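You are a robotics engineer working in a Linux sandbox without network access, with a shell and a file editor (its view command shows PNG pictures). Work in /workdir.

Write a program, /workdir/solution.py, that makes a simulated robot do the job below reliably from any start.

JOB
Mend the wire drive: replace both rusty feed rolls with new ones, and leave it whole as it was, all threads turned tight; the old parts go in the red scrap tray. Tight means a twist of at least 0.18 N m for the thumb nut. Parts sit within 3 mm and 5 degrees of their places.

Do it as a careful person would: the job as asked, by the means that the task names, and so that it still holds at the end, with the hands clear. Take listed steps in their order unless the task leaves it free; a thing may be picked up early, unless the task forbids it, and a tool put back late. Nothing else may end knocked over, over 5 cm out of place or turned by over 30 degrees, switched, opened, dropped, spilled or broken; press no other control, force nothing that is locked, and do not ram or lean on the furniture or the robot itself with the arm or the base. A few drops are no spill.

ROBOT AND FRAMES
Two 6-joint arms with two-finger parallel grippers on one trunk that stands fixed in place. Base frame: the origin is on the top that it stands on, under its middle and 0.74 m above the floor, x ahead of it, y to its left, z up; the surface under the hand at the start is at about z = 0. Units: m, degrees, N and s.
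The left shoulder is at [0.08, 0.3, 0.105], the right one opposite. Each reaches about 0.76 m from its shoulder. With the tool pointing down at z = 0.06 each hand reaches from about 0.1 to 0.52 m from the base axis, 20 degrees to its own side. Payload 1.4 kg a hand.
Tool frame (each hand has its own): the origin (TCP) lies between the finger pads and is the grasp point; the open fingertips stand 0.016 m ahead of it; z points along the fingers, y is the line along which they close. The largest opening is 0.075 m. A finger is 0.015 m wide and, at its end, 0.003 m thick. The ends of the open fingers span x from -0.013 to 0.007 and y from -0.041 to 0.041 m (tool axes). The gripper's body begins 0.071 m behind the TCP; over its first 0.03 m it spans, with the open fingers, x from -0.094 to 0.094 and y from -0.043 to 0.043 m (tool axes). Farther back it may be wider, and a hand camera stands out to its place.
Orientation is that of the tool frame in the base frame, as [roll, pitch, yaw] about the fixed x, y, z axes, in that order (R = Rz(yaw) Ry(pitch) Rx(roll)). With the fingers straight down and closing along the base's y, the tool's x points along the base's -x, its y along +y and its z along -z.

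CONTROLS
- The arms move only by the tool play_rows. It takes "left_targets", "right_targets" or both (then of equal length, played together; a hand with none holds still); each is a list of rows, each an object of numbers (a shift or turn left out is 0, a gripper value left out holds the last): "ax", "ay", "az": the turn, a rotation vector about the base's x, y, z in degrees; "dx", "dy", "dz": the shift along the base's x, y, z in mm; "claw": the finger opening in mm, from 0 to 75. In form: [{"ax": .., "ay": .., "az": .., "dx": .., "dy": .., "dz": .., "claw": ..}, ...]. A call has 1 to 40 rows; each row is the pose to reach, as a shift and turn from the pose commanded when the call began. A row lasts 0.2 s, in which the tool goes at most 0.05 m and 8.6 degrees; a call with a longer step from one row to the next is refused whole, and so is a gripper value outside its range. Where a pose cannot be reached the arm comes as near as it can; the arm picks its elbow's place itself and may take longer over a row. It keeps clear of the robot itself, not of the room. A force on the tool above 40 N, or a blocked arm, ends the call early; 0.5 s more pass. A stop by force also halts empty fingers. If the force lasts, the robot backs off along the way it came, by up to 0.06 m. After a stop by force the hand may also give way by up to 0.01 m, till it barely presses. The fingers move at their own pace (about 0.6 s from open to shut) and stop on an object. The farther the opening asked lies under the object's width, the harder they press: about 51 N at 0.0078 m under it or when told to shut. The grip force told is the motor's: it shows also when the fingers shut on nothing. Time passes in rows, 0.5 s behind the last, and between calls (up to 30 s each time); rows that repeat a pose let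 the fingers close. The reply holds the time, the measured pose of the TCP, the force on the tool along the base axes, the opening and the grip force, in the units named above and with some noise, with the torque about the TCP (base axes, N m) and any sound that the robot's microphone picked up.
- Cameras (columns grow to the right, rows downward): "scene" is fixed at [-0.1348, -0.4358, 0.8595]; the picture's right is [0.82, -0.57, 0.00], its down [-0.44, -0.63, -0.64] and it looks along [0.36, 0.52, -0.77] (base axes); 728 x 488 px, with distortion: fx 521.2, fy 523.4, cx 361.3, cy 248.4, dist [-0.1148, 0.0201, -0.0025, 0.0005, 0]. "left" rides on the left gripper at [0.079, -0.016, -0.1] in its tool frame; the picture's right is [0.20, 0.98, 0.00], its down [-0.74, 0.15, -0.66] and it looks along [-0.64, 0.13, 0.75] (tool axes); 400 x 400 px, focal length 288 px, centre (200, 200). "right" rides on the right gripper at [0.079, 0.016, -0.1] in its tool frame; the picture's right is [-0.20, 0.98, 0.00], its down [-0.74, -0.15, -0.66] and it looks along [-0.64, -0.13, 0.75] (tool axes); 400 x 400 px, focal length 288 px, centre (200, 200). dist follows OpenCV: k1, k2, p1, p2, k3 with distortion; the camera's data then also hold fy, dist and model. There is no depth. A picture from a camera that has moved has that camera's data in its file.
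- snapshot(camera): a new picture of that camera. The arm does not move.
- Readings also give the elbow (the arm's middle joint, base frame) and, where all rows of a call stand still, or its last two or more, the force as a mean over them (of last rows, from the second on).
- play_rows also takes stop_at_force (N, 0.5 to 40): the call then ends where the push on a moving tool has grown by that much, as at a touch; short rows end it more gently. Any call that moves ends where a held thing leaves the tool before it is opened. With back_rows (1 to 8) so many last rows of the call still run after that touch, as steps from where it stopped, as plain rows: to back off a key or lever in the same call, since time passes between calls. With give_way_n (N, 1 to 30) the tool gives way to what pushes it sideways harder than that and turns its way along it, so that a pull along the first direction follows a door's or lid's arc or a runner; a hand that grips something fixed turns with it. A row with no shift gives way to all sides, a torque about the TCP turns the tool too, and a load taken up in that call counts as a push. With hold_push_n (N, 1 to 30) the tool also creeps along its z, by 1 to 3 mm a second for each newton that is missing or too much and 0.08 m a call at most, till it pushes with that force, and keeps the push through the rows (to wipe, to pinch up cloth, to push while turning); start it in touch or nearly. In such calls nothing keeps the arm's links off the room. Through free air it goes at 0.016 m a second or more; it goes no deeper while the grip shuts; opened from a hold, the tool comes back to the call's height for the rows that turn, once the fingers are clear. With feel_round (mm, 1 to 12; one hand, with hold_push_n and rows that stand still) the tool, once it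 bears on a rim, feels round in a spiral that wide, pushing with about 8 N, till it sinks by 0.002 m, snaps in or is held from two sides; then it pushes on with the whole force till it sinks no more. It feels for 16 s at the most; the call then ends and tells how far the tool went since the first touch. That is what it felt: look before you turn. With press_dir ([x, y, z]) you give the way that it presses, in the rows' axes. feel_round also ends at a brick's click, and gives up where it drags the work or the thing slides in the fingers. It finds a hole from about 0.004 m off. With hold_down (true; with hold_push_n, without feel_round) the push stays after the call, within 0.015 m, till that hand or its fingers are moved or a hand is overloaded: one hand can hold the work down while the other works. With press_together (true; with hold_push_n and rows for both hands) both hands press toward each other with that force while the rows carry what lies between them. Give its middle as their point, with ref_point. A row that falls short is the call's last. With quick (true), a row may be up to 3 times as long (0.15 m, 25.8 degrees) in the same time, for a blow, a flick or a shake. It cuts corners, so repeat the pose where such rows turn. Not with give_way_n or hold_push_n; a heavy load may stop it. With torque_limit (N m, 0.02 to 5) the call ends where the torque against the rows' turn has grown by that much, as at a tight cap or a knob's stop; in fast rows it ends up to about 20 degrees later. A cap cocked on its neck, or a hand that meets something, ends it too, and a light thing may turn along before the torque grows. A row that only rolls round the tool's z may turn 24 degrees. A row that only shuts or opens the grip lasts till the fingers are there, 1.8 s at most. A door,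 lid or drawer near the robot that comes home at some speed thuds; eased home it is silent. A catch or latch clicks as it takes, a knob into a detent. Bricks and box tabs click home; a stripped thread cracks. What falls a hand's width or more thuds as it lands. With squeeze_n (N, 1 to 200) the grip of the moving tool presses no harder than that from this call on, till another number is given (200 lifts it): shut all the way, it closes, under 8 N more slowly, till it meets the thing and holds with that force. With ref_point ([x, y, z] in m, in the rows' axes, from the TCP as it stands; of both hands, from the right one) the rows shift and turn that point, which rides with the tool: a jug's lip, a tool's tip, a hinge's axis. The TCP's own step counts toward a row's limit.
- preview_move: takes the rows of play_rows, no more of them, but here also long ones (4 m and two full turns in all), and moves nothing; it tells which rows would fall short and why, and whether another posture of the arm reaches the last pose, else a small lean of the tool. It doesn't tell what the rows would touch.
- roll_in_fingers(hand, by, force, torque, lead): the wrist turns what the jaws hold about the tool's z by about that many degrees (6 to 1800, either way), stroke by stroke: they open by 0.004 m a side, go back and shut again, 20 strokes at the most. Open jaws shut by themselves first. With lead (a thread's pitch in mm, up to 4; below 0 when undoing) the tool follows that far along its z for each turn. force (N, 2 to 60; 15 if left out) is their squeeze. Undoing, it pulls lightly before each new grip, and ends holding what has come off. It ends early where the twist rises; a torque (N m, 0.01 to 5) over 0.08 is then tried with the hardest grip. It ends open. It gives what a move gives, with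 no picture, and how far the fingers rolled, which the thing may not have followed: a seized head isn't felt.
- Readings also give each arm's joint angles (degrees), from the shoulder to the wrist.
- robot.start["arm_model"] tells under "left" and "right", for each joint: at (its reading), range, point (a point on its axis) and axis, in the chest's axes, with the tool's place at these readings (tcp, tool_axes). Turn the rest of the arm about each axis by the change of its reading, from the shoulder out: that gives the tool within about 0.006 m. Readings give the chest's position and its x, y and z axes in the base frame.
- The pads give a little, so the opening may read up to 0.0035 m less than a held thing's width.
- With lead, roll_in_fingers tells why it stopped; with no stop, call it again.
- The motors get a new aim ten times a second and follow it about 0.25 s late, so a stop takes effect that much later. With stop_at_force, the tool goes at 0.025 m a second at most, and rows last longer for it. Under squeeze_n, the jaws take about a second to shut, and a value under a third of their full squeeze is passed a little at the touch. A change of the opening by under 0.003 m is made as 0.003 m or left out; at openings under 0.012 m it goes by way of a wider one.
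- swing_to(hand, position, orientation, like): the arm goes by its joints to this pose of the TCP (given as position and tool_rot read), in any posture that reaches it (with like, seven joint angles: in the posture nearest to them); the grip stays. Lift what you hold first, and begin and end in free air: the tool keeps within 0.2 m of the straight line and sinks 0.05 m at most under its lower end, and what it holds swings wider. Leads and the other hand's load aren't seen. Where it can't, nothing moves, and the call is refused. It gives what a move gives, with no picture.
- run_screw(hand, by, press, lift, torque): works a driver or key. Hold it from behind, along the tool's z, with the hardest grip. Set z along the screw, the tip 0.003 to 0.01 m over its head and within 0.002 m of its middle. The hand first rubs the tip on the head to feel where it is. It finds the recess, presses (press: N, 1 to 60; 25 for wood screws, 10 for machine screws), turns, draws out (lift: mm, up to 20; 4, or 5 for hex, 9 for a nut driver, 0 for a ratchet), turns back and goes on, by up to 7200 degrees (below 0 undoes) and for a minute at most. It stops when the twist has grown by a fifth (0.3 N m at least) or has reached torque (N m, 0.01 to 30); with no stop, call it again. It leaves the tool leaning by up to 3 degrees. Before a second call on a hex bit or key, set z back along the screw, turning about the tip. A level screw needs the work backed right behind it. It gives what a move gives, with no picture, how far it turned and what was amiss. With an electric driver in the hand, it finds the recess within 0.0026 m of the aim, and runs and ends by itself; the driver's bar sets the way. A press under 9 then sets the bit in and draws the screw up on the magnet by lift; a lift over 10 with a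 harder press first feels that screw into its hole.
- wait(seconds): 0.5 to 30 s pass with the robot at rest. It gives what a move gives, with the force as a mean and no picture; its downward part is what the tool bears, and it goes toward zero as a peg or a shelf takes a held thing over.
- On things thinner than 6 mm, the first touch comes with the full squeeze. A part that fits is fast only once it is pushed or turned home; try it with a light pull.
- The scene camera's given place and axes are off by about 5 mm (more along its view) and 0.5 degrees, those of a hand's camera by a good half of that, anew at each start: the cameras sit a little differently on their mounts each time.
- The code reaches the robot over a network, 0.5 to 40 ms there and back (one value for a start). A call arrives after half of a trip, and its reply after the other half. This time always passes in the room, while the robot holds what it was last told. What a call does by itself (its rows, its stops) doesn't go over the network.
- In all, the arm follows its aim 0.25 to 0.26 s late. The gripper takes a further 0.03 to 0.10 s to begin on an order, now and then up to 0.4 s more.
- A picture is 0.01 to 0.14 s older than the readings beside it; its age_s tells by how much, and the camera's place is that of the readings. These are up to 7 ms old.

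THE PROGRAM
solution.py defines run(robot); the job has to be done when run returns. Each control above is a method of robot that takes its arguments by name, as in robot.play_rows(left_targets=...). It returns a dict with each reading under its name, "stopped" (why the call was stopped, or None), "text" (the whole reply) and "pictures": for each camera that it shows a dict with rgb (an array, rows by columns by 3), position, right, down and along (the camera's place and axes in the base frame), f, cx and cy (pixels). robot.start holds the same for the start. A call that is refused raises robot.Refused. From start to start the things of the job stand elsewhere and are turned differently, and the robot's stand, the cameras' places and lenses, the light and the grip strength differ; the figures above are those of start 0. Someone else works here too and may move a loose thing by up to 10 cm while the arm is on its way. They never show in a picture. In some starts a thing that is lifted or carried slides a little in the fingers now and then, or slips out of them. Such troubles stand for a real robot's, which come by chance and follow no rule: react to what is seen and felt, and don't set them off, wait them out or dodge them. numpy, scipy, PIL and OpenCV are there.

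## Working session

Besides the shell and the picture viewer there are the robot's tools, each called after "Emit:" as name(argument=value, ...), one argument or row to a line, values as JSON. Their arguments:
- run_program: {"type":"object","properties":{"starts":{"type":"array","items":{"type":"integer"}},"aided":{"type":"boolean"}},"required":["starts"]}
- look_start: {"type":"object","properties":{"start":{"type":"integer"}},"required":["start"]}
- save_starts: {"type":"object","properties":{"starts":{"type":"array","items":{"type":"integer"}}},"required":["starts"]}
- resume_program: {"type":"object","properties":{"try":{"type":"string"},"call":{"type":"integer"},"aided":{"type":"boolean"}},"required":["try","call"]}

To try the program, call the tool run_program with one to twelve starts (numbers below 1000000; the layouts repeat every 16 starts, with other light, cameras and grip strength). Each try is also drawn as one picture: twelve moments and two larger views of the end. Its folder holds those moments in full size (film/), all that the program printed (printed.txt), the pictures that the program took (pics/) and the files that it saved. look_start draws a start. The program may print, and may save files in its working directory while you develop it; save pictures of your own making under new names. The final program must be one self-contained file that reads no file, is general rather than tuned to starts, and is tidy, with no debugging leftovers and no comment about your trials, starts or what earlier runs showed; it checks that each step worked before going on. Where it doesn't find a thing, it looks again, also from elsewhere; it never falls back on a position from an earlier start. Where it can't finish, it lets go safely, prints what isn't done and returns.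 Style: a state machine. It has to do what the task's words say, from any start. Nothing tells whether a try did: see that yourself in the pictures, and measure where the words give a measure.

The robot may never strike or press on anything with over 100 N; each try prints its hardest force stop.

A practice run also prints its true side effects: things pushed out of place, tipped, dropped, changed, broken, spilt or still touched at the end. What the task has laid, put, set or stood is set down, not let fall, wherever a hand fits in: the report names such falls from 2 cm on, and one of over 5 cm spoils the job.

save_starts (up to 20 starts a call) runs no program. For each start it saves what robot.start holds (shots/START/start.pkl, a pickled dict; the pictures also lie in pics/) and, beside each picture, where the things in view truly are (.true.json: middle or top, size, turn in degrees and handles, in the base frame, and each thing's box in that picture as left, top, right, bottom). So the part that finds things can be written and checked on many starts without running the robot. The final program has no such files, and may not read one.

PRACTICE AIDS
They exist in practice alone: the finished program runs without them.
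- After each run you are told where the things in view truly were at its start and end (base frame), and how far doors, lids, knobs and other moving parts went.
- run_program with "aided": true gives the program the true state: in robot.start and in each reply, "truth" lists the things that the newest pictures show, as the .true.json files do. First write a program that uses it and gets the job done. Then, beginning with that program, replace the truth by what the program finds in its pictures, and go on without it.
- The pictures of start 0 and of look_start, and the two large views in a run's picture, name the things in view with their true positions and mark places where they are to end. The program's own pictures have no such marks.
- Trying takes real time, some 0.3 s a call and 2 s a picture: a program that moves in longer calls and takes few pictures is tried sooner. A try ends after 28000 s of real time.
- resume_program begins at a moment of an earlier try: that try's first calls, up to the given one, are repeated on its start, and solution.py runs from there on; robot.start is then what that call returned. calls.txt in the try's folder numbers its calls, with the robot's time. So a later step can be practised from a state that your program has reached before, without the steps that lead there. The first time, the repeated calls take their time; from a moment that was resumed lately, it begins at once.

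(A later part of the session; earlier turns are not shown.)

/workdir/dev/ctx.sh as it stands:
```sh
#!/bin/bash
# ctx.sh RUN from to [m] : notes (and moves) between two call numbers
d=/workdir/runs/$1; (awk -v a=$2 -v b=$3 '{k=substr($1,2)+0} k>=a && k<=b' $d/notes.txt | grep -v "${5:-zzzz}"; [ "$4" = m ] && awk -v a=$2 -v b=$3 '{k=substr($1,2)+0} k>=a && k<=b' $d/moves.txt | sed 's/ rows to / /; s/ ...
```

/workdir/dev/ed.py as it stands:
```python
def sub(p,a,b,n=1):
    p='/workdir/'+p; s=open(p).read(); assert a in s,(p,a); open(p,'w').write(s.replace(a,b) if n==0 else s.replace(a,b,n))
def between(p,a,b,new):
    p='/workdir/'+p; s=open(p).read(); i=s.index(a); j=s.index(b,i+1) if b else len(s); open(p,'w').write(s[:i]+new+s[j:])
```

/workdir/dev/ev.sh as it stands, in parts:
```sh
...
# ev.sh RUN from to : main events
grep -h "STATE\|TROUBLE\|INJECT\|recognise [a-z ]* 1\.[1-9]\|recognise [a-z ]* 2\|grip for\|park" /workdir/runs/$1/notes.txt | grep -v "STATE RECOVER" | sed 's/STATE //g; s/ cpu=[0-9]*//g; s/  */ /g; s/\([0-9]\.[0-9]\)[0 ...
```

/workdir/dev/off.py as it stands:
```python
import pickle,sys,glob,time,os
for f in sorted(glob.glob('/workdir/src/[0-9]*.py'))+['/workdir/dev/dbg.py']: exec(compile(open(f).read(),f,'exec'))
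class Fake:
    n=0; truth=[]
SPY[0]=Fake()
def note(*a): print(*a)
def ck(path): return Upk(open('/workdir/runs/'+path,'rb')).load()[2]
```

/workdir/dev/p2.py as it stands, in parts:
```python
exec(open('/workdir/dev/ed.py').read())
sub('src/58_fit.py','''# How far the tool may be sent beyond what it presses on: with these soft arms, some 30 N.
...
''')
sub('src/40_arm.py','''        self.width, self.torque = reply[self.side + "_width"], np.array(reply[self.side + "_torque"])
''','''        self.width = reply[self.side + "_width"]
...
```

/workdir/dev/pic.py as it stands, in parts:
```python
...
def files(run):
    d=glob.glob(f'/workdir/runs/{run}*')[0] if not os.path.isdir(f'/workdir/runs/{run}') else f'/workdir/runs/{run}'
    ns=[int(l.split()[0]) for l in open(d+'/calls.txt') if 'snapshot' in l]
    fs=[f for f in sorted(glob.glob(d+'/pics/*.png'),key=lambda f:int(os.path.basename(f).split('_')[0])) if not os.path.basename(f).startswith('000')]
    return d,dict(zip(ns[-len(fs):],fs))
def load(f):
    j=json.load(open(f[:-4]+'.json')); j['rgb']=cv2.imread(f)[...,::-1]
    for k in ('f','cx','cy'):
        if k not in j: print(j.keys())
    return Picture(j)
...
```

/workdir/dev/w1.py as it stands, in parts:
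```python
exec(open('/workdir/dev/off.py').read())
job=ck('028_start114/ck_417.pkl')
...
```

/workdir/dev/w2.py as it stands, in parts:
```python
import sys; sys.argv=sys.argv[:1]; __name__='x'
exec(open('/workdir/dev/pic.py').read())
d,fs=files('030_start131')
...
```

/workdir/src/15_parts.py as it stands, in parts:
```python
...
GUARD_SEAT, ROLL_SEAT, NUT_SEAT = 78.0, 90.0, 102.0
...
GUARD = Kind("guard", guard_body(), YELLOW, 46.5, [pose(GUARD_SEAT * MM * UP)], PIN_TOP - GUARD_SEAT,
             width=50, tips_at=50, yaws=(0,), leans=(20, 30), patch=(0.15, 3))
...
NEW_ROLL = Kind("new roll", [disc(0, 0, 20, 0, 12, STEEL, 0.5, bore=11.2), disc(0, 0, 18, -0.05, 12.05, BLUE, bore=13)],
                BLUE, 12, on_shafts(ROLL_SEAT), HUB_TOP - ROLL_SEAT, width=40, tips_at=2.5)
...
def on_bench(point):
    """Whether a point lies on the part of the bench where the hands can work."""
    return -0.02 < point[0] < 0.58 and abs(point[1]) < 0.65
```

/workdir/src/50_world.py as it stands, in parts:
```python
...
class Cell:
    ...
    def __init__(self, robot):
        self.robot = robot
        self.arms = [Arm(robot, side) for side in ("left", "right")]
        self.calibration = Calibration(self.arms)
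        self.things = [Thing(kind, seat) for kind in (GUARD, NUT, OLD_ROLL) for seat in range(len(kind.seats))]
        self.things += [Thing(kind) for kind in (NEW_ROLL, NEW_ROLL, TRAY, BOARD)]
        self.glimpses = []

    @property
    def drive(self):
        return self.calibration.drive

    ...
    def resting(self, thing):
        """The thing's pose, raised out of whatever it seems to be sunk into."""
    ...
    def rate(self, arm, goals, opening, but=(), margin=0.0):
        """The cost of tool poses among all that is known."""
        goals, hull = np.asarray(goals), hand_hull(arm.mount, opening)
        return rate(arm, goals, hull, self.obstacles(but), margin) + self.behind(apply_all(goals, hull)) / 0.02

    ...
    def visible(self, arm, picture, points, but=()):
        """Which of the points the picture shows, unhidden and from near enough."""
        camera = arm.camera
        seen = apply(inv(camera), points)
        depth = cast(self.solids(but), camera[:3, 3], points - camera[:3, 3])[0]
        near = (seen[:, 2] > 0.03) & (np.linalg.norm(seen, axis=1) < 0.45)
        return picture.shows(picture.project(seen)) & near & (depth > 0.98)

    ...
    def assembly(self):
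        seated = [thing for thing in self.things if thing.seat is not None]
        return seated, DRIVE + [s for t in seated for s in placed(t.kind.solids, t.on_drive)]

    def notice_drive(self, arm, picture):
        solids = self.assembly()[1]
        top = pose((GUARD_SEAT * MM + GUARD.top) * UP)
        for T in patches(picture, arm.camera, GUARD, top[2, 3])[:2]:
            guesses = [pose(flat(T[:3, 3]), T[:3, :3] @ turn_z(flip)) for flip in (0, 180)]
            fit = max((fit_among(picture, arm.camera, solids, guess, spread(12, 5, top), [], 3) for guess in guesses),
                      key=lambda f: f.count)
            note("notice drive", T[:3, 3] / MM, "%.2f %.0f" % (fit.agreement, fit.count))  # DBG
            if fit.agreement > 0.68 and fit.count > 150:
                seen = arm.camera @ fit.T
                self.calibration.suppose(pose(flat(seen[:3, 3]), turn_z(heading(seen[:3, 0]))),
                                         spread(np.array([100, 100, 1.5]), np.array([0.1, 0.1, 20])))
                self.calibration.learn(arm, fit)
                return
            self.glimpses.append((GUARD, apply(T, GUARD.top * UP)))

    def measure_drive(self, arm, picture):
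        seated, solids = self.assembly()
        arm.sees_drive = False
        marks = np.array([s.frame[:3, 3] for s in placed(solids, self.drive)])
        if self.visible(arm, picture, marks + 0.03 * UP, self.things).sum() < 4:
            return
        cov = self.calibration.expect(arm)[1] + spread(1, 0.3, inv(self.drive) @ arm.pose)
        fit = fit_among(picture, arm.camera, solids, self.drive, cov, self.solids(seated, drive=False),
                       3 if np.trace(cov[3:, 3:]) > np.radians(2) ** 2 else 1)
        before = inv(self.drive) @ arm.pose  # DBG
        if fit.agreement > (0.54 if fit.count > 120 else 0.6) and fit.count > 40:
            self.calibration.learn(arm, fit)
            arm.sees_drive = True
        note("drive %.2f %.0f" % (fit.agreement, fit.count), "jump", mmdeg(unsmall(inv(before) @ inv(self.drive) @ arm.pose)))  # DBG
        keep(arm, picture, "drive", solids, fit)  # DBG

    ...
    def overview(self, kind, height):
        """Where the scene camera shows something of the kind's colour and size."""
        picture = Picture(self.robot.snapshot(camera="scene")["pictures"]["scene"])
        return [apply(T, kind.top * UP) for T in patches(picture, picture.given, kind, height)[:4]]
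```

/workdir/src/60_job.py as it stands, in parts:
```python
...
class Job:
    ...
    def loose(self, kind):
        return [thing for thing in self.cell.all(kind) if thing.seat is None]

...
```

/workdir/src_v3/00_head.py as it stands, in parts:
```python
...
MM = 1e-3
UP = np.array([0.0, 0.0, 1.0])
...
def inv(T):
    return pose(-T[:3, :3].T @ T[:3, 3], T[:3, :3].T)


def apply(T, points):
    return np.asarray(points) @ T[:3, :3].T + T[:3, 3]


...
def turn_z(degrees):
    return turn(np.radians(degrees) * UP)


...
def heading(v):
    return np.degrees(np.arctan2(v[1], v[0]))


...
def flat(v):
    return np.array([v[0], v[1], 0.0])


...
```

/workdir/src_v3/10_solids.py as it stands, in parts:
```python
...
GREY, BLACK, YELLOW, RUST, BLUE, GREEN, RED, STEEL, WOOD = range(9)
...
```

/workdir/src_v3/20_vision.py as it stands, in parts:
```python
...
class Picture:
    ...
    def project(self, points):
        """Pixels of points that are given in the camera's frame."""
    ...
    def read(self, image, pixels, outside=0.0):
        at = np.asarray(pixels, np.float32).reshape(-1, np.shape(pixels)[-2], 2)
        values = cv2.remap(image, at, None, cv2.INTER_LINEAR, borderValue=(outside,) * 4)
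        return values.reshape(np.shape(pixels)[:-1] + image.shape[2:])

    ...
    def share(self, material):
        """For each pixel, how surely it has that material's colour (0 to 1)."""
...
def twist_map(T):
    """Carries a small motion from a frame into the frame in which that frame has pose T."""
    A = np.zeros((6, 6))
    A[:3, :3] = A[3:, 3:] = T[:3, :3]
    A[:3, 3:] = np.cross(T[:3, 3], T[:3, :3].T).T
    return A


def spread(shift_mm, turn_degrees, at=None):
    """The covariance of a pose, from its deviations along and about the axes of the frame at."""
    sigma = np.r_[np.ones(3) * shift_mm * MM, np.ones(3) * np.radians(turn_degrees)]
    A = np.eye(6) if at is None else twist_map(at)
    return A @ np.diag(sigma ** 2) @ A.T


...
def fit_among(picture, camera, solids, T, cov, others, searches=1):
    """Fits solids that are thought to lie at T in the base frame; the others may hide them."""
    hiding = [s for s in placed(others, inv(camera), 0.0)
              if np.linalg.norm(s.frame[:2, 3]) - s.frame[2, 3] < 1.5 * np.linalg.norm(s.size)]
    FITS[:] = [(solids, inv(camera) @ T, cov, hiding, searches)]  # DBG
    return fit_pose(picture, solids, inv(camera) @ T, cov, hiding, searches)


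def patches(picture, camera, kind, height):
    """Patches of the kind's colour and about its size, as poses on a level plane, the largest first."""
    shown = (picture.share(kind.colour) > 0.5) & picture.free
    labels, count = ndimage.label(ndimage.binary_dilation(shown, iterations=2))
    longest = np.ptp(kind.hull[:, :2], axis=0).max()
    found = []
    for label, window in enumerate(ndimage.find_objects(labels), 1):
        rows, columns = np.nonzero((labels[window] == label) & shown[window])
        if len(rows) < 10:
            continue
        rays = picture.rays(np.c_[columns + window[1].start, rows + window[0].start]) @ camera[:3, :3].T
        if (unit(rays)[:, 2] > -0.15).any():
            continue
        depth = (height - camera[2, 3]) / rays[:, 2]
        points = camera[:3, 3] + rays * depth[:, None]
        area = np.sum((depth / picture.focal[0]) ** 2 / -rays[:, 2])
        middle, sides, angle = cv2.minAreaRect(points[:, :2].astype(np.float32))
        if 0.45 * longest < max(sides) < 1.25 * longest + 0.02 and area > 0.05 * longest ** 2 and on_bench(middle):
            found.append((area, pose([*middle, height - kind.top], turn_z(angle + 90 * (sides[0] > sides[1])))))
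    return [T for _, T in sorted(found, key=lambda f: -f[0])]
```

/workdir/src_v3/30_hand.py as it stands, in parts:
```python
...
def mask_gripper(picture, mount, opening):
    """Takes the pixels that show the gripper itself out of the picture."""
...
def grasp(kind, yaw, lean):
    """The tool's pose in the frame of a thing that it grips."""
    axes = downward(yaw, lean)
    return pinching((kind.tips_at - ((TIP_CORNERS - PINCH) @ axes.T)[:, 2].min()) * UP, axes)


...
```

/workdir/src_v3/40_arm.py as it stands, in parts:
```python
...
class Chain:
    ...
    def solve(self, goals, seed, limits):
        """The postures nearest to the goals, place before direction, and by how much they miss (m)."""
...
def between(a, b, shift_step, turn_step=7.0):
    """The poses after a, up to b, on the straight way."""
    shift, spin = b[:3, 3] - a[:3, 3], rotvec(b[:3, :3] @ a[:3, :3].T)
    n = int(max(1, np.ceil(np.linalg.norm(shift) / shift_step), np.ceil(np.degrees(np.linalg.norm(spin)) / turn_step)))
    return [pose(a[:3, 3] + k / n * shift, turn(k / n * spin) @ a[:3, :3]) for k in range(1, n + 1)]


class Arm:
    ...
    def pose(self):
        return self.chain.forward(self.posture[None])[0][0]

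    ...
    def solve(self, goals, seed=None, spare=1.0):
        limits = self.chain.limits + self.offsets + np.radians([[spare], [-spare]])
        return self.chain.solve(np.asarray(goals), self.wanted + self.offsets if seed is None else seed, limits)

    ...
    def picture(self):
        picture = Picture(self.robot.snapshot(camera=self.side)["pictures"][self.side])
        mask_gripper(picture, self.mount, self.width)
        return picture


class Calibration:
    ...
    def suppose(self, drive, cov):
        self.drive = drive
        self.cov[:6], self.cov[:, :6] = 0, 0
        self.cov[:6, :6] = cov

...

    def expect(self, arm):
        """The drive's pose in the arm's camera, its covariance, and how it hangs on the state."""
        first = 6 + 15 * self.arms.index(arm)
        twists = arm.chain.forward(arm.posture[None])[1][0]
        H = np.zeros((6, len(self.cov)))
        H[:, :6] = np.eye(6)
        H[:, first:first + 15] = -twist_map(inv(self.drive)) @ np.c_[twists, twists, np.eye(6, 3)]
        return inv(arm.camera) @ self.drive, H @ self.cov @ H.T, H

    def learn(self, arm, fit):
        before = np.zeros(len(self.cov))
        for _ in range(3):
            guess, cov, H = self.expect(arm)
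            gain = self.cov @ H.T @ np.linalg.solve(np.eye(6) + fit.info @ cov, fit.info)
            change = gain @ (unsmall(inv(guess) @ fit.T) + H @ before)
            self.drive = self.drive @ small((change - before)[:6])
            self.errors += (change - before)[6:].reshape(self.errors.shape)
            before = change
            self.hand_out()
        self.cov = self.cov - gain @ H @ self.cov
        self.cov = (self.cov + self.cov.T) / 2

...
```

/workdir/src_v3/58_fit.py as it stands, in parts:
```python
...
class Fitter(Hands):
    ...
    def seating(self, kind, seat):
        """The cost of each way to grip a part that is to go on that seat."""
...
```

View /workdir/dev/m.png

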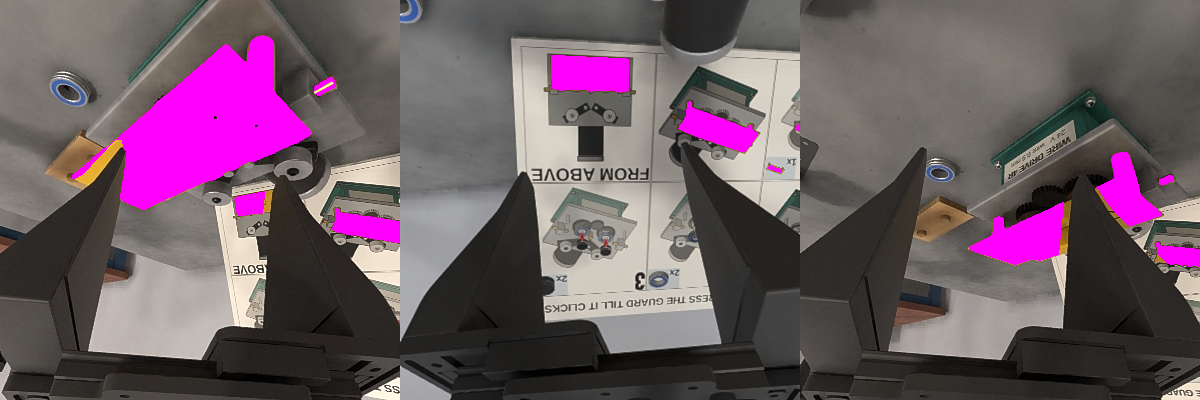

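```bash
cd /workdir; python3 - <<'E'
exec(open('dev/ed.py').read())
between('src/50_world.py','    def notice_drive(self, arm, picture):','    def measure_drive','''    def notice_drive(self, arm, picture):
        """Tries the drive's model on the largest patch that the scene camera showed, and on those of this picture."""
        solids = self.assembly()[1]
        top = pose((GUARD_SEAT * MM + GUARD.top) * UP)
        for T in self.overviewed[:1] + patches(picture, arm.camera, GUARD, top[2, 3])[:2]:
            if not self.visible(arm, picture, apply(T, GUARD.hull)).any():
                continue
            guesses = [pose(flat(T[:3, 3]), T[:3, :3] @ turn_z(flip)) for flip in (0, 180)]
            fits = [fit_among(picture, arm.camera, solids, guess,
                              self.calibration.expect(arm, guess)[1] + spread(8, 3, top), [], 3) for guess in guesses]
            fit = max(fits, key=lambda fit: fit.count)
            note("notice drive", T[:3, 3] / MM, "%.2f %.0f" % (fit.agreement, fit.count), "other %.2f %.0f" % min((f.agreement, f.count) for f in fits))  # DBG
            if fit.agreement > 0.68 and fit.count > 150:
                seen = arm.camera @ fit.T
                self.calibration.suppose(pose(flat(seen[:3, 3]), turn_z(heading(seen[:3, 0]))),
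                                         spread(np.array([100, 100, 1.5]), np.array([0.1, 0.1, 20])))
                self.calibration.learn(arm, fit)
                return
            self.glimpses.append((GUARD, apply(T, GUARD.top * UP)))

''')
sub('src/50_world.py','''        return [apply(T, kind.top * UP) for T in patches(picture, picture.given, kind, height)[:4]]''','''        self.overviewed = patches(picture, picture.given, kind, height)[:4]
        return [apply(T, kind.top * UP) for T in self.overviewed]''')
sub('src/50_world.py','''        self.glimpses = []

    @property''','''        self.glimpses, self.overviewed = [], []

    @property''')
sub('src/50_world.py','cov = self.calibration.expect(arm)[1] +','cov = self.calibration.expect(arm, self.drive)[1] +')
sub('src/40_arm.py','''    def expect(self, arm):
        """The drive's pose in the arm's camera, its covariance, and how it hangs on the state."""''','''    def expect(self, arm, drive):
        """The drive's pose in the arm's camera, its covariance, and how it hangs on the state."""''')
sub('src/40_arm.py','-twist_map(inv(self.drive)) @','-twist_map(inv(drive)) @')
sub('src/40_arm.py','return inv(arm.camera) @ self.drive, H','return inv(arm.camera) @ drive, H')
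sub('src/40_arm.py','self.expect(arm)','self.expect(arm, self.drive)')
E
cat > dev/w3.py <<'E'
import sys; RUNS=sys.argv[1:]; sys.argv=sys.argv[:1]; __name__='x'
exec(open('/workdir/dev/pic.py').read())
exec(open('/workdir/dev/off.py').read())
__name__='x'
for run in RUNS:
    run=os.path.basename(run.rstrip('/'))
    try: d,fs=files(run); job=ck(run+'/ck_0.pkl')
    except Exception as e: print(run,'skip',e); continue
    cell=job.cell; ns=sorted(fs)
    sc=load(fs[ns[0]]); cell.overviewed=patches(sc,sc.given,GUARD,0.1245)[:4]
    n=ns[1]; side='left' if 'left' in fs[n] else 'right'; arm=[a for a in cell.arms if a.side==side][0]
    line=[l for l in open(d+'/moves.txt') if l.startswith('#%d %s'%(n-1,side[0]))][0]
    arm.joints=np.radians([float(x) for x in line.split(' j [')[1].split(']')[0].split()])
    pic=load(fs[n]); mask_gripper(pic,arm.mount,0.075)
    old=[l for l in open(d+'/notes.txt') if 'notice drive' in l]
    out=[]; note=lambda *a: out.append(' '.join(map(str,a[2:])))
    t0=time.time(); cell.notice_drive(arm,pic)
    print(run[4:],len(cell.overviewed),'old',len(old),old[-1].split(']')[1].strip(),'| new',out,'OK' if cell.drive is not None else 'FAIL','%.1f'%(time.time()-t0),cell.drive is not None and (cell.drive[:2,3]*1000).round())
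E
(python3 dev/w3.py runs/028* runs/030* > dev/o1.txt &  python3 dev/w3.py runs/029* runs/027* > dev/o2.txt; wait); cat dev/o1.txt dev/o2.txt | cut -c1-150
```

```text
start100 3 old 1 0.78 246 | new ['0.78 244 other 0.44 227'] OK 2.3 [240.  42.]
start101 2 old 1 0.79 281 | new ['0.14 54 other 0.13 45'] FAIL 2.2 False
start102 2 old 1 0.80 342 | new ['0.80 342 other 0.55 294'] OK 1.7 [ 285. -110.]
start103 2 old 1 0.81 390 | new ['0.81 390 other 0.51 249'] OK 1.6 [293. 103.]
start104 3 old 1 0.81 339 | new ['0.81 339 other 0.44 201'] OK 1.7 [180.  -0.]
start105 2 old 1 0.80 269 | new ['0.80 267 other 0.42 210'] OK 2.4 [291. -46.]
start106 2 old 1 0.74 296 | new ['0.75 297 other 0.49 268'] OK 2.8 [ 296. -107.]
start107 3 old 1 0.80 379 | new ['0.80 379 other 0.21 121'] OK 2.4 [184.  97.]
start108 2 old 1 0.83 389 | new ['0.83 389 other 0.63 291'] OK 1.9 [301. -99.]
start112 4 old 1 0.81 335 | new ['0.81 336 other 0.52 242'] OK 2.1 [247.   4.]
start113 3 old 1 0.79 278 | new ['0.12 47 other 0.12 47', '0.79 278 other 0.46 233'] OK 5.3 [291. -49.]
start114 3 old 1 0.80 350 | new ['0.80 351 other 0.35 175'] OK 3.0 [197.  49.]
start128 3 old 1 0.82 371 | new ['0.82 371 other 0.36 187'] OK 2.2 [226.   8.]
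start129 1 old 1 0.79 315 | new ['0.79 314 other 0.56 288'] OK 1.9 [290. -48.]
start130 3 old 1 0.80 380 | new ['0.80 380 other 0.44 212'] OK 1.9 [195.  48.]
start131 2 old 31 0.81 277 | new ['0.83 367 other 0.22 113'] OK 2.1 [264.  -3.]
start132 3 old 1 0.78 360 | new ['0.78 360 other 0.51 248'] OK 2.1 [240.  47.]
start133 2 old 4 0.78 304 | new ['0.16 69 other 0.16 69', '0.12 24 other 0.06 19'] FAIL 5.1 False
start135 2 old 1 0.82 392 | new ['0.82 392 other 0.60 290'] OK 1.8 [295. 103.]
start136 2 old 1 0.82 376 | new ['0.82 376 other 0.40 208'] OK 1.7 [206.   1.]
start137 1 old 1 0.81 360 | new ['0.81 360 other 0.61 315'] OK 2.2 [288. -49.]
start139 2 old 1 0.80 336 | new ['0.80 336 other 0.53 305'] OK 1.7 [180.  98.]
start140 2 old 1 0.81 377 | new ['0.81 376 other 0.62 282'] OK 1.7 [300. -99.]
start142 0 old 1 0.73 221 | new ['0.72 219 other 0.33 168'] OK 1.8 [289.  -7.]
start115 2 old 1 0.77 289 | new ['0.77 289 other 0.41 212'] OK 2.3 [292.  -8.]
start116 3 old 1 0.82 351 | new ['0.82 351 other 0.47 227'] OK 1.7 [240.  49.]
start117 2 old 1 0.83 379 | new ['0.82 377 other 0.35 153'] OK 1.6 [ 293. -102.]
start118 2 old 1 0.83 399 | new ['0.83 400 other 0.53 251'] OK 1.8 [ 286. -106.]
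start119 2 old 1 0.79 342 | new ['0.80 341 other 0.61 286'] OK 1.6 [293. 105.]
start120 3 old 1 0.81 324 | new ['0.80 324 other 0.31 142'] OK 1.8 [180.  -1.]
start121 2 old 1 0.73 226 | new ['0.33 175 other 0.33 175', '0.73 227 other 0.45 205'] OK 4.5 [289. -39.]
start122 2 old 1 0.77 321 | new ['0.77 321 other 0.56 261'] OK 2.3 [ 296. -101.]
start123 2 old 1 0.81 352 | new ['0.81 352 other 0.50 246'] OK 2.4 [185.  98.]
start125 2 old 1 0.81 373 | new ['0.81 373 other 0.36 165'] OK 2.0 [272. -98.]
start126 1 old 1 0.77 310 | new ['0.16 65 other 0.10 57', '0.77 310 other 0.43 229'] OK 5.5 [292.  -6.]
start127 1 old 1 0.80 324 | new ['0.80 323 other 0.52 250'] OK 1.8 [292.   1.]
start35 3 old 1 0.77 298 | new ['0.77 297 other 0.43 235'] OK 2.1 [292.  -8.]
start42 1 old 1 0.79 292 | new ['0.78 289 other 0.50 238'] OK 2.3 [ 296. -102.]
start43 1 old 1 0.81 317 | new ['0.81 315 other 0.30 129'] OK 2.0 [184. 101.]
start46 2 old 1 0.80 352 | new ['0.80 352 other 0.47 268'] OK 1.9 [278.  -3.]
start64 2 old 1 0.82 362 | new ['0.82 362 other 0.39 213'] OK 1.8 [227.   7.]
start65 4 old 1 0.80 340 | new ['0.11 43 other 0.07 39', '0.80 340 other 0.45 232'] OK 4.5 [291. -44.]
start66 4 old 1 0.81 390 | new ['0.81 390 other 0.55 284'] OK 1.8 [195.  47.]
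start67 2 old 1 0.81 343 | new ['0.81 343 other 0.50 247'] OK 1.8 [293.  -7.]
start68 3 old 1 0.80 354 | new ['0.80 354 other 0.49 233'] OK 1.6 [240.  48.]
start69 1 old 2 0.74 264 | new ['0.11 67 other 0.11 67', '0.16 79 other 0.14 47'] FAIL 5.1 False
start71 2 old 1 0.81 383 | new ['0.81 383 other 0.61 284'] OK 1.7 [294. 105.]
start72 1 old 1 0.82 309 | new ['0.82 309 other 0.42 201'] OK 1.7 [205.   4.]
```

```bash
cd /workdir; for r in 028_start101 028_start113 030_start133 029_start121 029_start126 027_start65 027_start69 030_start142; do echo $r; grep "notice drive\|search guard" runs/$r/notes.txt | head -7 | cut -c1-70; done; cat > dev/w4.py <<'E'
import sys; RUNS=sys.argv[1:]; sys.argv=sys.argv[:1]; __name__='x'
exec(open('/workdir/dev/pic.py').read())
ims=[]
for run in RUNS:
    d,fs=files(run); sc=load(fs[sorted(fs)[0]])
    P=patches(sc,sc.given,GUARD,0.1245)[:4]
    im=sc.rgb[...,::-1].astype(np.uint8).copy()
    im[sc.share(YELLOW)>0.5]=(255,0,255)
    for i,T in enumerate(P):
        p=sc.project(apply(inv(sc.given),apply(T,GUARD.top*UP)[None]))[0]
        cv2.putText(im,str(i),(int(p[0]),int(p[1])),0,0.8,(0,255,0),2)
    print(run,[(T[:2,3]*1000).round() for T in P])
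    ims.append(cv2.resize(im,(400,268),interpolation=cv2.INTER_AREA))
while len(ims)%3: ims.append(ims[0]*0)
cv2.imwrite('/workdir/dev/m.png',np.vstack([np.hstack(ims[i:i+3]) for i in range(0,len(ims),3)]))
E
python3 dev/w4.py 028_start101 028_start113 030_start133 029_start121 029_start126 027_start65 027_start69 030_start142
```

```text
028_start101
#5 search guard [408.8  84.1 124.5] 2 364
#7 search guard [326.5  38.1 124.5] 1 333
#9 search guard [220.    0.  124.5] 0 313
#11 search guard [220.  -80.  124.5] 0 296
#14 notice drive [ 281.3 -102.1   78. ] 0.79 281
028_start113
#5 search guard [258.3 -37.1 124.5] 3 364
#7 notice drive [287.1 -57.6  78. ] 0.79 278
030_start133
#5 search guard [371.6  53.8 124.5] 2 364
#7 notice drive [316.6 -48.2  78. ] 0.23 31
#7 search guard [316.6 -48.2 124.5] 2 342
#9 search guard [325.2 165.4 124.5] 1 315
#11 search guard [180.    0.  124.5] 0 298
#13 search guard [140.   40.  124.5] 0 276
#15 notice drive [ 259.6 -141.6   78. ] 0.21 36
029_start121
#5 search guard [256.2  -0.8 124.5] 2 364
#7 notice drive [291.7 -38.5  78. ] 0.73 226
029_start126
#5 search guard [278.9 -12.3 124.5] 1 364
#7 notice drive [291.5   6.9  78. ] 0.77 310
027_start65
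#5 search guard [295.9   4.3 124.5] 4 364
#7 notice drive [291.1 -59.   78. ] 0.80 340
027_start69
#5 search guard [370.6  -6.4 124.5] 1 364
#7 notice drive [419.6  53.9  78. ] 0.14 76
#7 search guard [419.6  53.9 124.5] 1 341
#10 search guard [260.    0.  124.5] 0 331
#12 search guard [220.   40.  124.5] 0 311
#14 search guard [220.  -80.  124.5] 0 301
#16 notice drive [ 284.2 -107.7   78. ] 0.74 264
030_start142
#5 search guard [180.    0.  124.5] 0 363
#7 notice drive [280.    2.7  78. ] 0.73 221
028_start101 [array([409.,  84.]), array([326.,  38.])]
028_start113 [array([258., -37.]), array([ 518., -100.]), array([ 408., -272.])]
030_start133 [array([372.,  54.]), array([325., 165.])]
029_start121 [array([256.,  -1.]), array([ 378., -111.])]
029_start126 [array([279., -12.])]
027_start65 [array([296.,   4.]), array([557., -75.]), array([ 435., -253.]), array([565.,  48.])]
027_start69 [array([371.,  -6.])]
030_start142 []
```

View /workdir/dev/m.png

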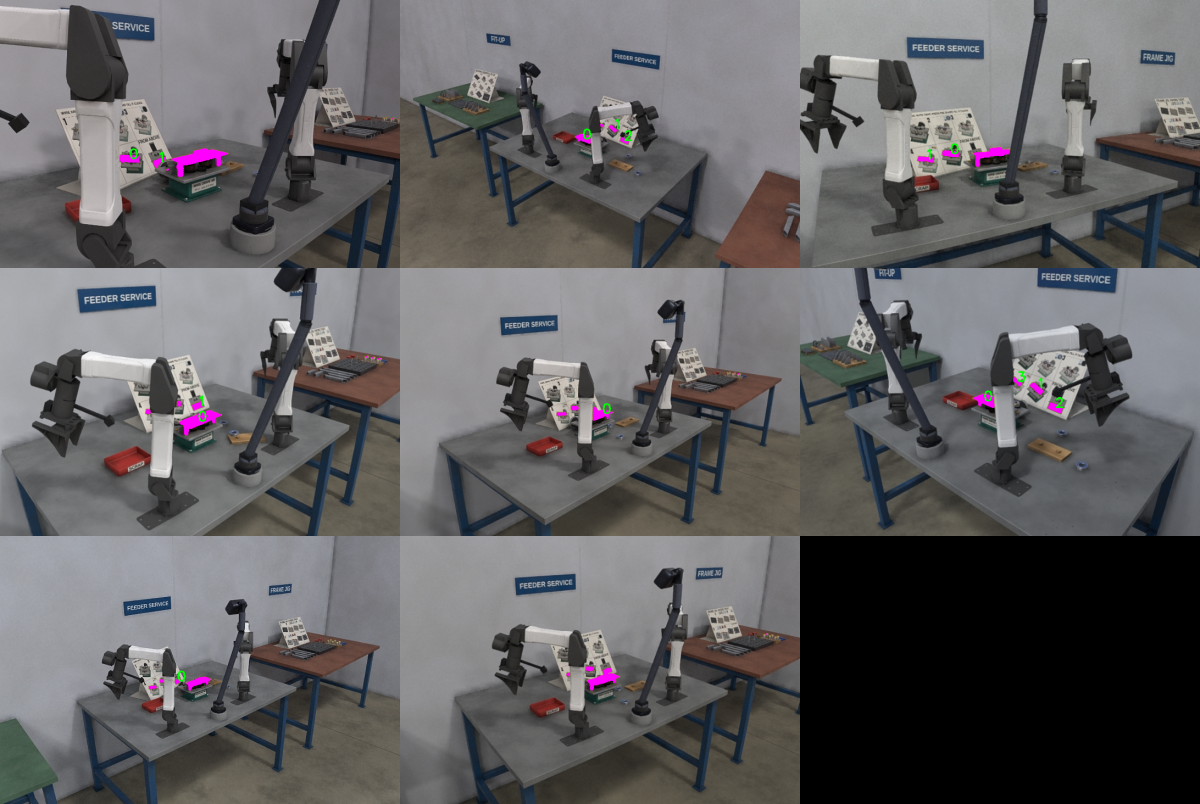

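```bash
cd /workdir; python3 - <<'E'
exec(open('dev/ed.py').read())
sub('src/20_vision.py','''    """Patches of the kind's colour and about its size, as poses on a level plane, the largest first."""
''','''    """Patches of the kind's colour and about its size, as poses on a level plane, the largest first.

    Seen at a slant, the guard's patch is stretched by its legs and by any error in the camera's tilt.
    """
''')
sub('src/20_vision.py','''        if 0.45 * longest < max(sides) < 1.25 * longest + 0.02 and area > 0.05 * longest ** 2 and on_bench(middle):
''','''        stretch = max(sides) / (1.25 * longest + 0.02)
        if stretch > 1:
            middle = np.median(points[:, :2], axis=0)
        if (max(sides) > 0.45 * longest and stretch < (2 if kind is GUARD else 1) and area > 0.05 * longest ** 2
                and on_bench(middle)):
''')
E
python3 dev/w4.py 028_start101 028_start113 030_start133 029_start121 029_start126 027_start65 027_start69 030_start142 030_start131
sed 's/cell.overviewed=patches(sc,sc.given,GUARD,0.1245)\[:4\]/cell.overviewed=[]/' dev/w3.py > dev/w5.py
(python3 dev/w5.py runs/028* runs/030* > dev/o1.txt &  python3 dev/w3.py runs/029* runs/027* runs/030_start13[13] runs/028_start101 > dev/o2.txt; wait); echo own; grep -v "new \['[^']*'\] OK" dev/o1.txt; echo both;  grep -v "new \['[^']*'\] OK" dev/o2.txt; grep start131 dev/o?.txt
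```

```text
028_start101 [array([279., -80.]), array([409.,  84.]), array([326.,  38.])]
028_start113 [array([258., -37.]), array([ 518., -100.]), array([ 408., -272.])]
030_start133 [array([299., -92.]), array([372.,  54.]), array([325., 165.])]
029_start121 [array([256.,  -1.]), array([ 378., -111.])]
029_start126 [array([279., -12.])]
027_start65 [array([296.,   4.]), array([557., -75.]), array([ 435., -253.]), array([565.,  48.])]
027_start69 [array([ 265., -101.]), array([371.,  -6.])]
030_start142 [array([326., -42.])]
030_start131 [array([289.,   2.]), array([551.,  35.])]
own
start101 0 old 1 0.79 281 | new [] FAIL 0.0 False
start133 0 old 4 0.78 304 | new ['0.12 24 other 0.06 19'] FAIL 2.2 False
both
start121 2 old 1 0.73 226 | new ['0.33 175 other 0.33 175', '0.73 227 other 0.45 205'] OK 4.3 [289. -39.]
start126 1 old 1 0.77 310 | new ['0.16 65 other 0.10 57', '0.77 310 other 0.43 229'] OK 5.1 [292.  -6.]
start65 4 old 1 0.80 340 | new ['0.11 43 other 0.07 39', '0.80 340 other 0.45 232'] OK 4.4 [291. -44.]
start69 2 old 2 0.74 264 | new ['0.16 79 other 0.14 47'] FAIL 2.8 False
start133 3 old 4 0.78 304 | new ['0.23 70 other 0.14 29', '0.12 24 other 0.06 19'] FAIL 4.7 False
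start101 3 old 1 0.79 281 | new ['0.71 138 other 0.12 19'] FAIL 2.3 False
dev/o1.txt:start131 0 old 31 0.81 277 | new ['0.83 367 other 0.23 124'] OK 2.1 [264.  -3.]
dev/o2.txt:start131 2 old 31 0.81 277 | new ['0.83 367 other 0.22 113'] OK 1.9 [264.  -3.]
```

```bash
cd /workdir; python3 - <<'E'
exec(open('dev/ed.py').read())
sub('src/50_world.py','self.overviewed[:1] + patches(picture, arm.camera, GUARD, top[2, 3])[:2]','patches(picture, arm.camera, GUARD, top[2, 3])[:2] + self.overviewed[:1]')
sub('src/50_world.py','''"""Tries the drive's model on the largest patch that the scene camera showed, and on those of this picture."""''','''"""Tries the drive's model on the picture's largest yellow patches, and on the one that the scene camera showed."""''')
import glob,re,numpy as np
bad=[];ok=[]
for d in sorted(glob.glob('runs/0[23]*')):
    try: N=open(d+'/notes.txt').read(); M=open(d+'/moves.txt').read().splitlines()
    except: continue
    hits={int(m.group(1)):m.group(2) for m in re.finditer(r"#(\d+) TXT .*?(would meet[^;]*;[^)]*)",N)}
    for l in M:
        n=int(l.split()[0][1:]); s=l.split()[1]
        j=np.array([float(x) for x in l.split(' j [')[1].split(']')[0].split()]); p=np.array([float(x) for x in l.split('| p [')[1].split(']')[0].split()])
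        if n in hits: print(d[5:],n,s,p,j,hits[n][10:])
        elif j[0]*(1 if s=='r' else -1)>86: ok.append((d[5:],s,p,j))
seen=set()
for d,s,p,j in ok:
    k=(s,)+tuple((p//25).astype(int))
    if k not in seen and p[2]<60: seen.add(k); print('ok',d,s,p,j)
E
dev/ctx.sh 030_start130 405 416 m "locate\|drive" | cut -c1-150
```

```text
023_start27 375 l [112.8 430.5  69.1] [-77.9 -23.2 135.4  65.7  90.7  36.8]  the robot's body; short by 0.003 m and 1.0 degrees
024_start34 369 r [93.  78.6 31.3] [ 92.2  43.6  69.   77.3  97.3 -37.7]  the robot's body; short by 0.007 m and 0.0 degrees
028_start114 318 r [93.5 78.3 26.8] [ 92.8  42.1  72.5  74.4  97.7 -42.9]  the robot's body; short by 0.005 m and 0.0 degrees
030_start130 389 r [94.1 77.6 30.6] [ 91.1  44.6  67.2  78.5  95.7 -34.4]  the robot's body; short by 0.007 m and 0.0 degrees
ok 024_start34 r [93.1 78.1 43.9] [ 92.4  42.9  67.2  79.5  97.7 -37.4]
ok 025_start34 r [92.7 77.  24.7] [ 92.9  42.6  72.3  74.7  97.9 -41.8]
ok 027_start66 r [91.8 73.1 38.4] [ 93.1  40.1  73.1  75.5  97.9 -42. ]
ok 027_start68 l [142.4 560.8  33. ] [-87.1   2.2 126.   49.5  51.5 -84.6]
ok 027_start68 l [143.1 560.9  24.6] [-87.2   3.1 127.3  47.3  51.1 -84.5]
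ok 028_start100 r [161.7  -7.8  58.5] [ 86.3  11.5 111.   59.  104.3 -79.4]
ok 028_start114 r [94.6 77.4 59.5] [ 92.7  41.2  66.5  81.7  97.7 -43. ]
#405 r 34 [-177.9 567.2 -150.9 -27.2 20.7 152.4 75. ] | p [88.1 73.8 77.9] j [90.8 31.6 75.2 72.2 95.9 -22.3] w 74.9 F [-0.1, -1.1, 1.1]
#407 r 1 [0. 0. 0. 0. 0. 0. 54.] | p [88.4 73.5 76.4] j [90.7 31.7 75.4 72.1 95.7 -22.4] w 54.1 F [0.1, 1.1, 0.9]
#408 r 4 [3.4 4.2 -34.5 -15.2 -1.6 1.4] | p [92.7 77. 43.3] j [90.8 49.5 57.2 87.2 97.3 -23.1] w 54.1 F [-1.3, -0.4, 2.0]
#409 r 1 [-0.7 -0.8 -2.1 -0.5 -0.2 0.5] | p [91.6 76.4 42. ] j [91.1 49.7 57.4 87.1 97.4 -23.4] w 54.1 F [0.9, -1.8, 0.6]
#410 hover error [-1.6 1.5 2. ] 7.160431706226929
#411 r 1 [-1.5 -2. 2.1 -0. 0. 0. ] | p [91.4 73.9 40.5] j [91.1 49.6 58.1 87.1 97.4 -23.3] w 54.1 F [0.1, 3.3, -0.5]
#412 r 1 [-0.9 0. 1.7 0.3 -0.2 0.1] | p [90.9 73.4 40.5] j [91.2 49.6 58.1 87.3 97.4 -23.3] w 54.1 F [-0.6, 1.9, -0.1]
#413 r 1 [-0.5 0.4 1.7 0.4 -0.1 -0. ] | p [88.8 73.5 42.3] j [91.6 49.2 58.4 87.1 97.7 -23.1] w 54.1 F [0.0, 5.6, 0.7]
#414 r 1 [1.1 0.3 0. 0.1 0.2 -0.2] | p [90.8 73.4 42.9] j [91.3 48.9 58.6 86.9 97.5 -23.2] w 54.1 F [-1.2, 13.3, 2.0]
#415 hover error [0.9 5. 1.4] 6.913290510445415
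#415 TROUBLE ROLL_ON the right arm can't follow that way
#415 STATE RECOVER t=802 cpu=87
#416 r 1 [0.6 -0.5 0.3 0. -0. 0. ] | p [90.4 73.3 42.6] j [91.4 49. 58.6 86.9 97.6 -23.2] w 54.1 F [-0.1, 1.3, -0.8]
```

```bash
cd /workdir; cat > dev/w6.py <<'E'
exec(open('/workdir/dev/off.py').read())
for p in ('030_start130/ck_381.pkl','028_start114/ck_309.pkl'):
    job=ck(p); cell,h=job.cell,job.hands
    roll=job.loose(NEW_ROLL)[0]; print(roll.T[:3,3]*1e3, cell.drive[:3,3]*1e3)
    for seat in (0,1):
      use=h.seating(NEW_ROLL,seat)
      for arm in cell.arms:
        out=[]
        for lean in NEW_ROLL.leans:
            goals=cell.resting(roll)@np.array([grasp(NEW_ROLL,y,lean) for y in NEW_ROLL.yaws])
            c=cell.rate(arm,goals,NEW_ROLL.opening,[roll]); k=c.argmin()
            q=np.degrees(arm.solve(goals[k:k+1],arm.chain.home)[0][0]-arm.offsets)
            out.append('%d: use %.1f take %.1f j0 %.0f j1 %.0f'%(lean,use(arm,lean),c[k],q[0],q[1]))
        print(seat,arm.side,' | '.join(out))
print(arm.model['point'],arm.model['range'])
E
python3 dev/w6.py
```

```text
[103.7  65.9  -4.3] [194.7  42.9   0.6]
0 left -25: use 2.1 take inf j0 45 j1 -20 | -15: use 1.5 take inf j0 50 j1 -17 | 0: use 0.9 take inf j0 56 j1 -8 | 10: use 0.9 take inf j0 61 j1 -0 | 20: use 1.0 take 5.0 j0 84 j1 -8 | 30: use 1.1 take 5.5 j0 90 j1 -16 | 40: use 1.3 take 4.8 j0 95 j1 -25
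0 right -25: use 2.1 take 4.5 j0 97 j1 46 | -15: use 2.1 take 3.0 j0 92 j1 45 | 0: use 2.1 take 3.7 j0 89 j1 30 | 10: use 1.4 take inf j0 84 j1 24 | 20: use 1.4 take 4.1 j0 87 j1 24 | 30: use 1.5 take 4.9 j0 92 j1 25 | 40: use 1.6 take inf j0 83 j1 2
1 left -25: use 2.4 take inf j0 45 j1 -20 | -15: use 1.8 take inf j0 50 j1 -17 | 0: use 1.1 take inf j0 56 j1 -8 | 10: use 1.0 take inf j0 61 j1 -0 | 20: use 1.0 take 5.0 j0 84 j1 -8 | 30: use 1.1 take 5.5 j0 90 j1 -16 | 40: use 1.4 take 4.8 j0 95 j1 -25
1 right -25: use 2.0 take 4.5 j0 97 j1 46 | -15: use 1.8 take 3.0 j0 92 j1 45 | 0: use 1.1 take 3.7 j0 89 j1 30 | 10: use 1.1 take inf j0 84 j1 24 | 20: use 1.1 take 4.1 j0 87 j1 24 | 30: use 1.2 take 4.9 j0 92 j1 25 | 40: use 1.3 take inf j0 83 j1 2
[102.6  69.4  -4.4] [191.8  47.9  -0.1]
0 left -25: use 2.2 take inf j0 52 j1 -20 | -15: use 1.5 take inf j0 57 j1 -16 | 0: use 0.9 take inf j0 63 j1 -9 | 10: use 0.9 take inf j0 67 j1 -3 | 20: use 1.0 take 5.2 j0 83 j1 -7 | 30: use 1.2 take 5.3 j0 91 j1 -9 | 40: use 1.3 take 4.7 j0 94 j1 -24
0 right -25: use 2.1 take 3.9 j0 97 j1 46 | -15: use 2.1 take 2.9 j0 93 j1 42 | 0: use 2.1 take 3.9 j0 89 j1 30 | 10: use 1.4 take inf j0 83 j1 24 | 20: use 1.4 take 4.3 j0 87 j1 24 | 30: use 1.5 take 4.5 j0 91 j1 26 | 40: use 1.5 take inf j0 88 j1 3
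1 left -25: use 2.4 take inf j0 52 j1 -20 | -15: use 1.8 take inf j0 57 j1 -16 | 0: use 1.1 take inf j0 63 j1 -9 | 10: use 1.0 take inf j0 67 j1 -3 | 20: use 1.1 take 5.2 j0 83 j1 -7 | 30: use 1.1 take 5.3 j0 91 j1 -9 | 40: use 1.4 take 4.7 j0 94 j1 -24
1 right -25: use 2.1 take 3.9 j0 97 j1 46 | -15: use 1.8 take 2.9 j0 93 j1 42 | 0: use 1.1 take 3.9 j0 89 j1 30 | 10: use 1.1 take inf j0 83 j1 24 | 20: use 1.1 take 4.3 j0 87 j1 24 | 30: use 1.2 take 4.5 j0 91 j1 26 | 40: use 1.3 take inf j0 88 j1 3
[[0.06, -0.3, -0.0409], [0.08, -0.2999, 0.0], [0.08, -0.2999, 0.0], [0.1983, -0.2991, 0.236], [0.4501, -0.2975, 0.2514], [0.487, -0.2973, 0.176], [0.4463, -0.2975, 0.1421]] [[-148.0, 173.0], [-88.0, 118.0], [0.0, 0.0], [2.0, 175.0], [-88.0, 88.0], [2.0, 178.0], [-118.0, 118.0]]
```

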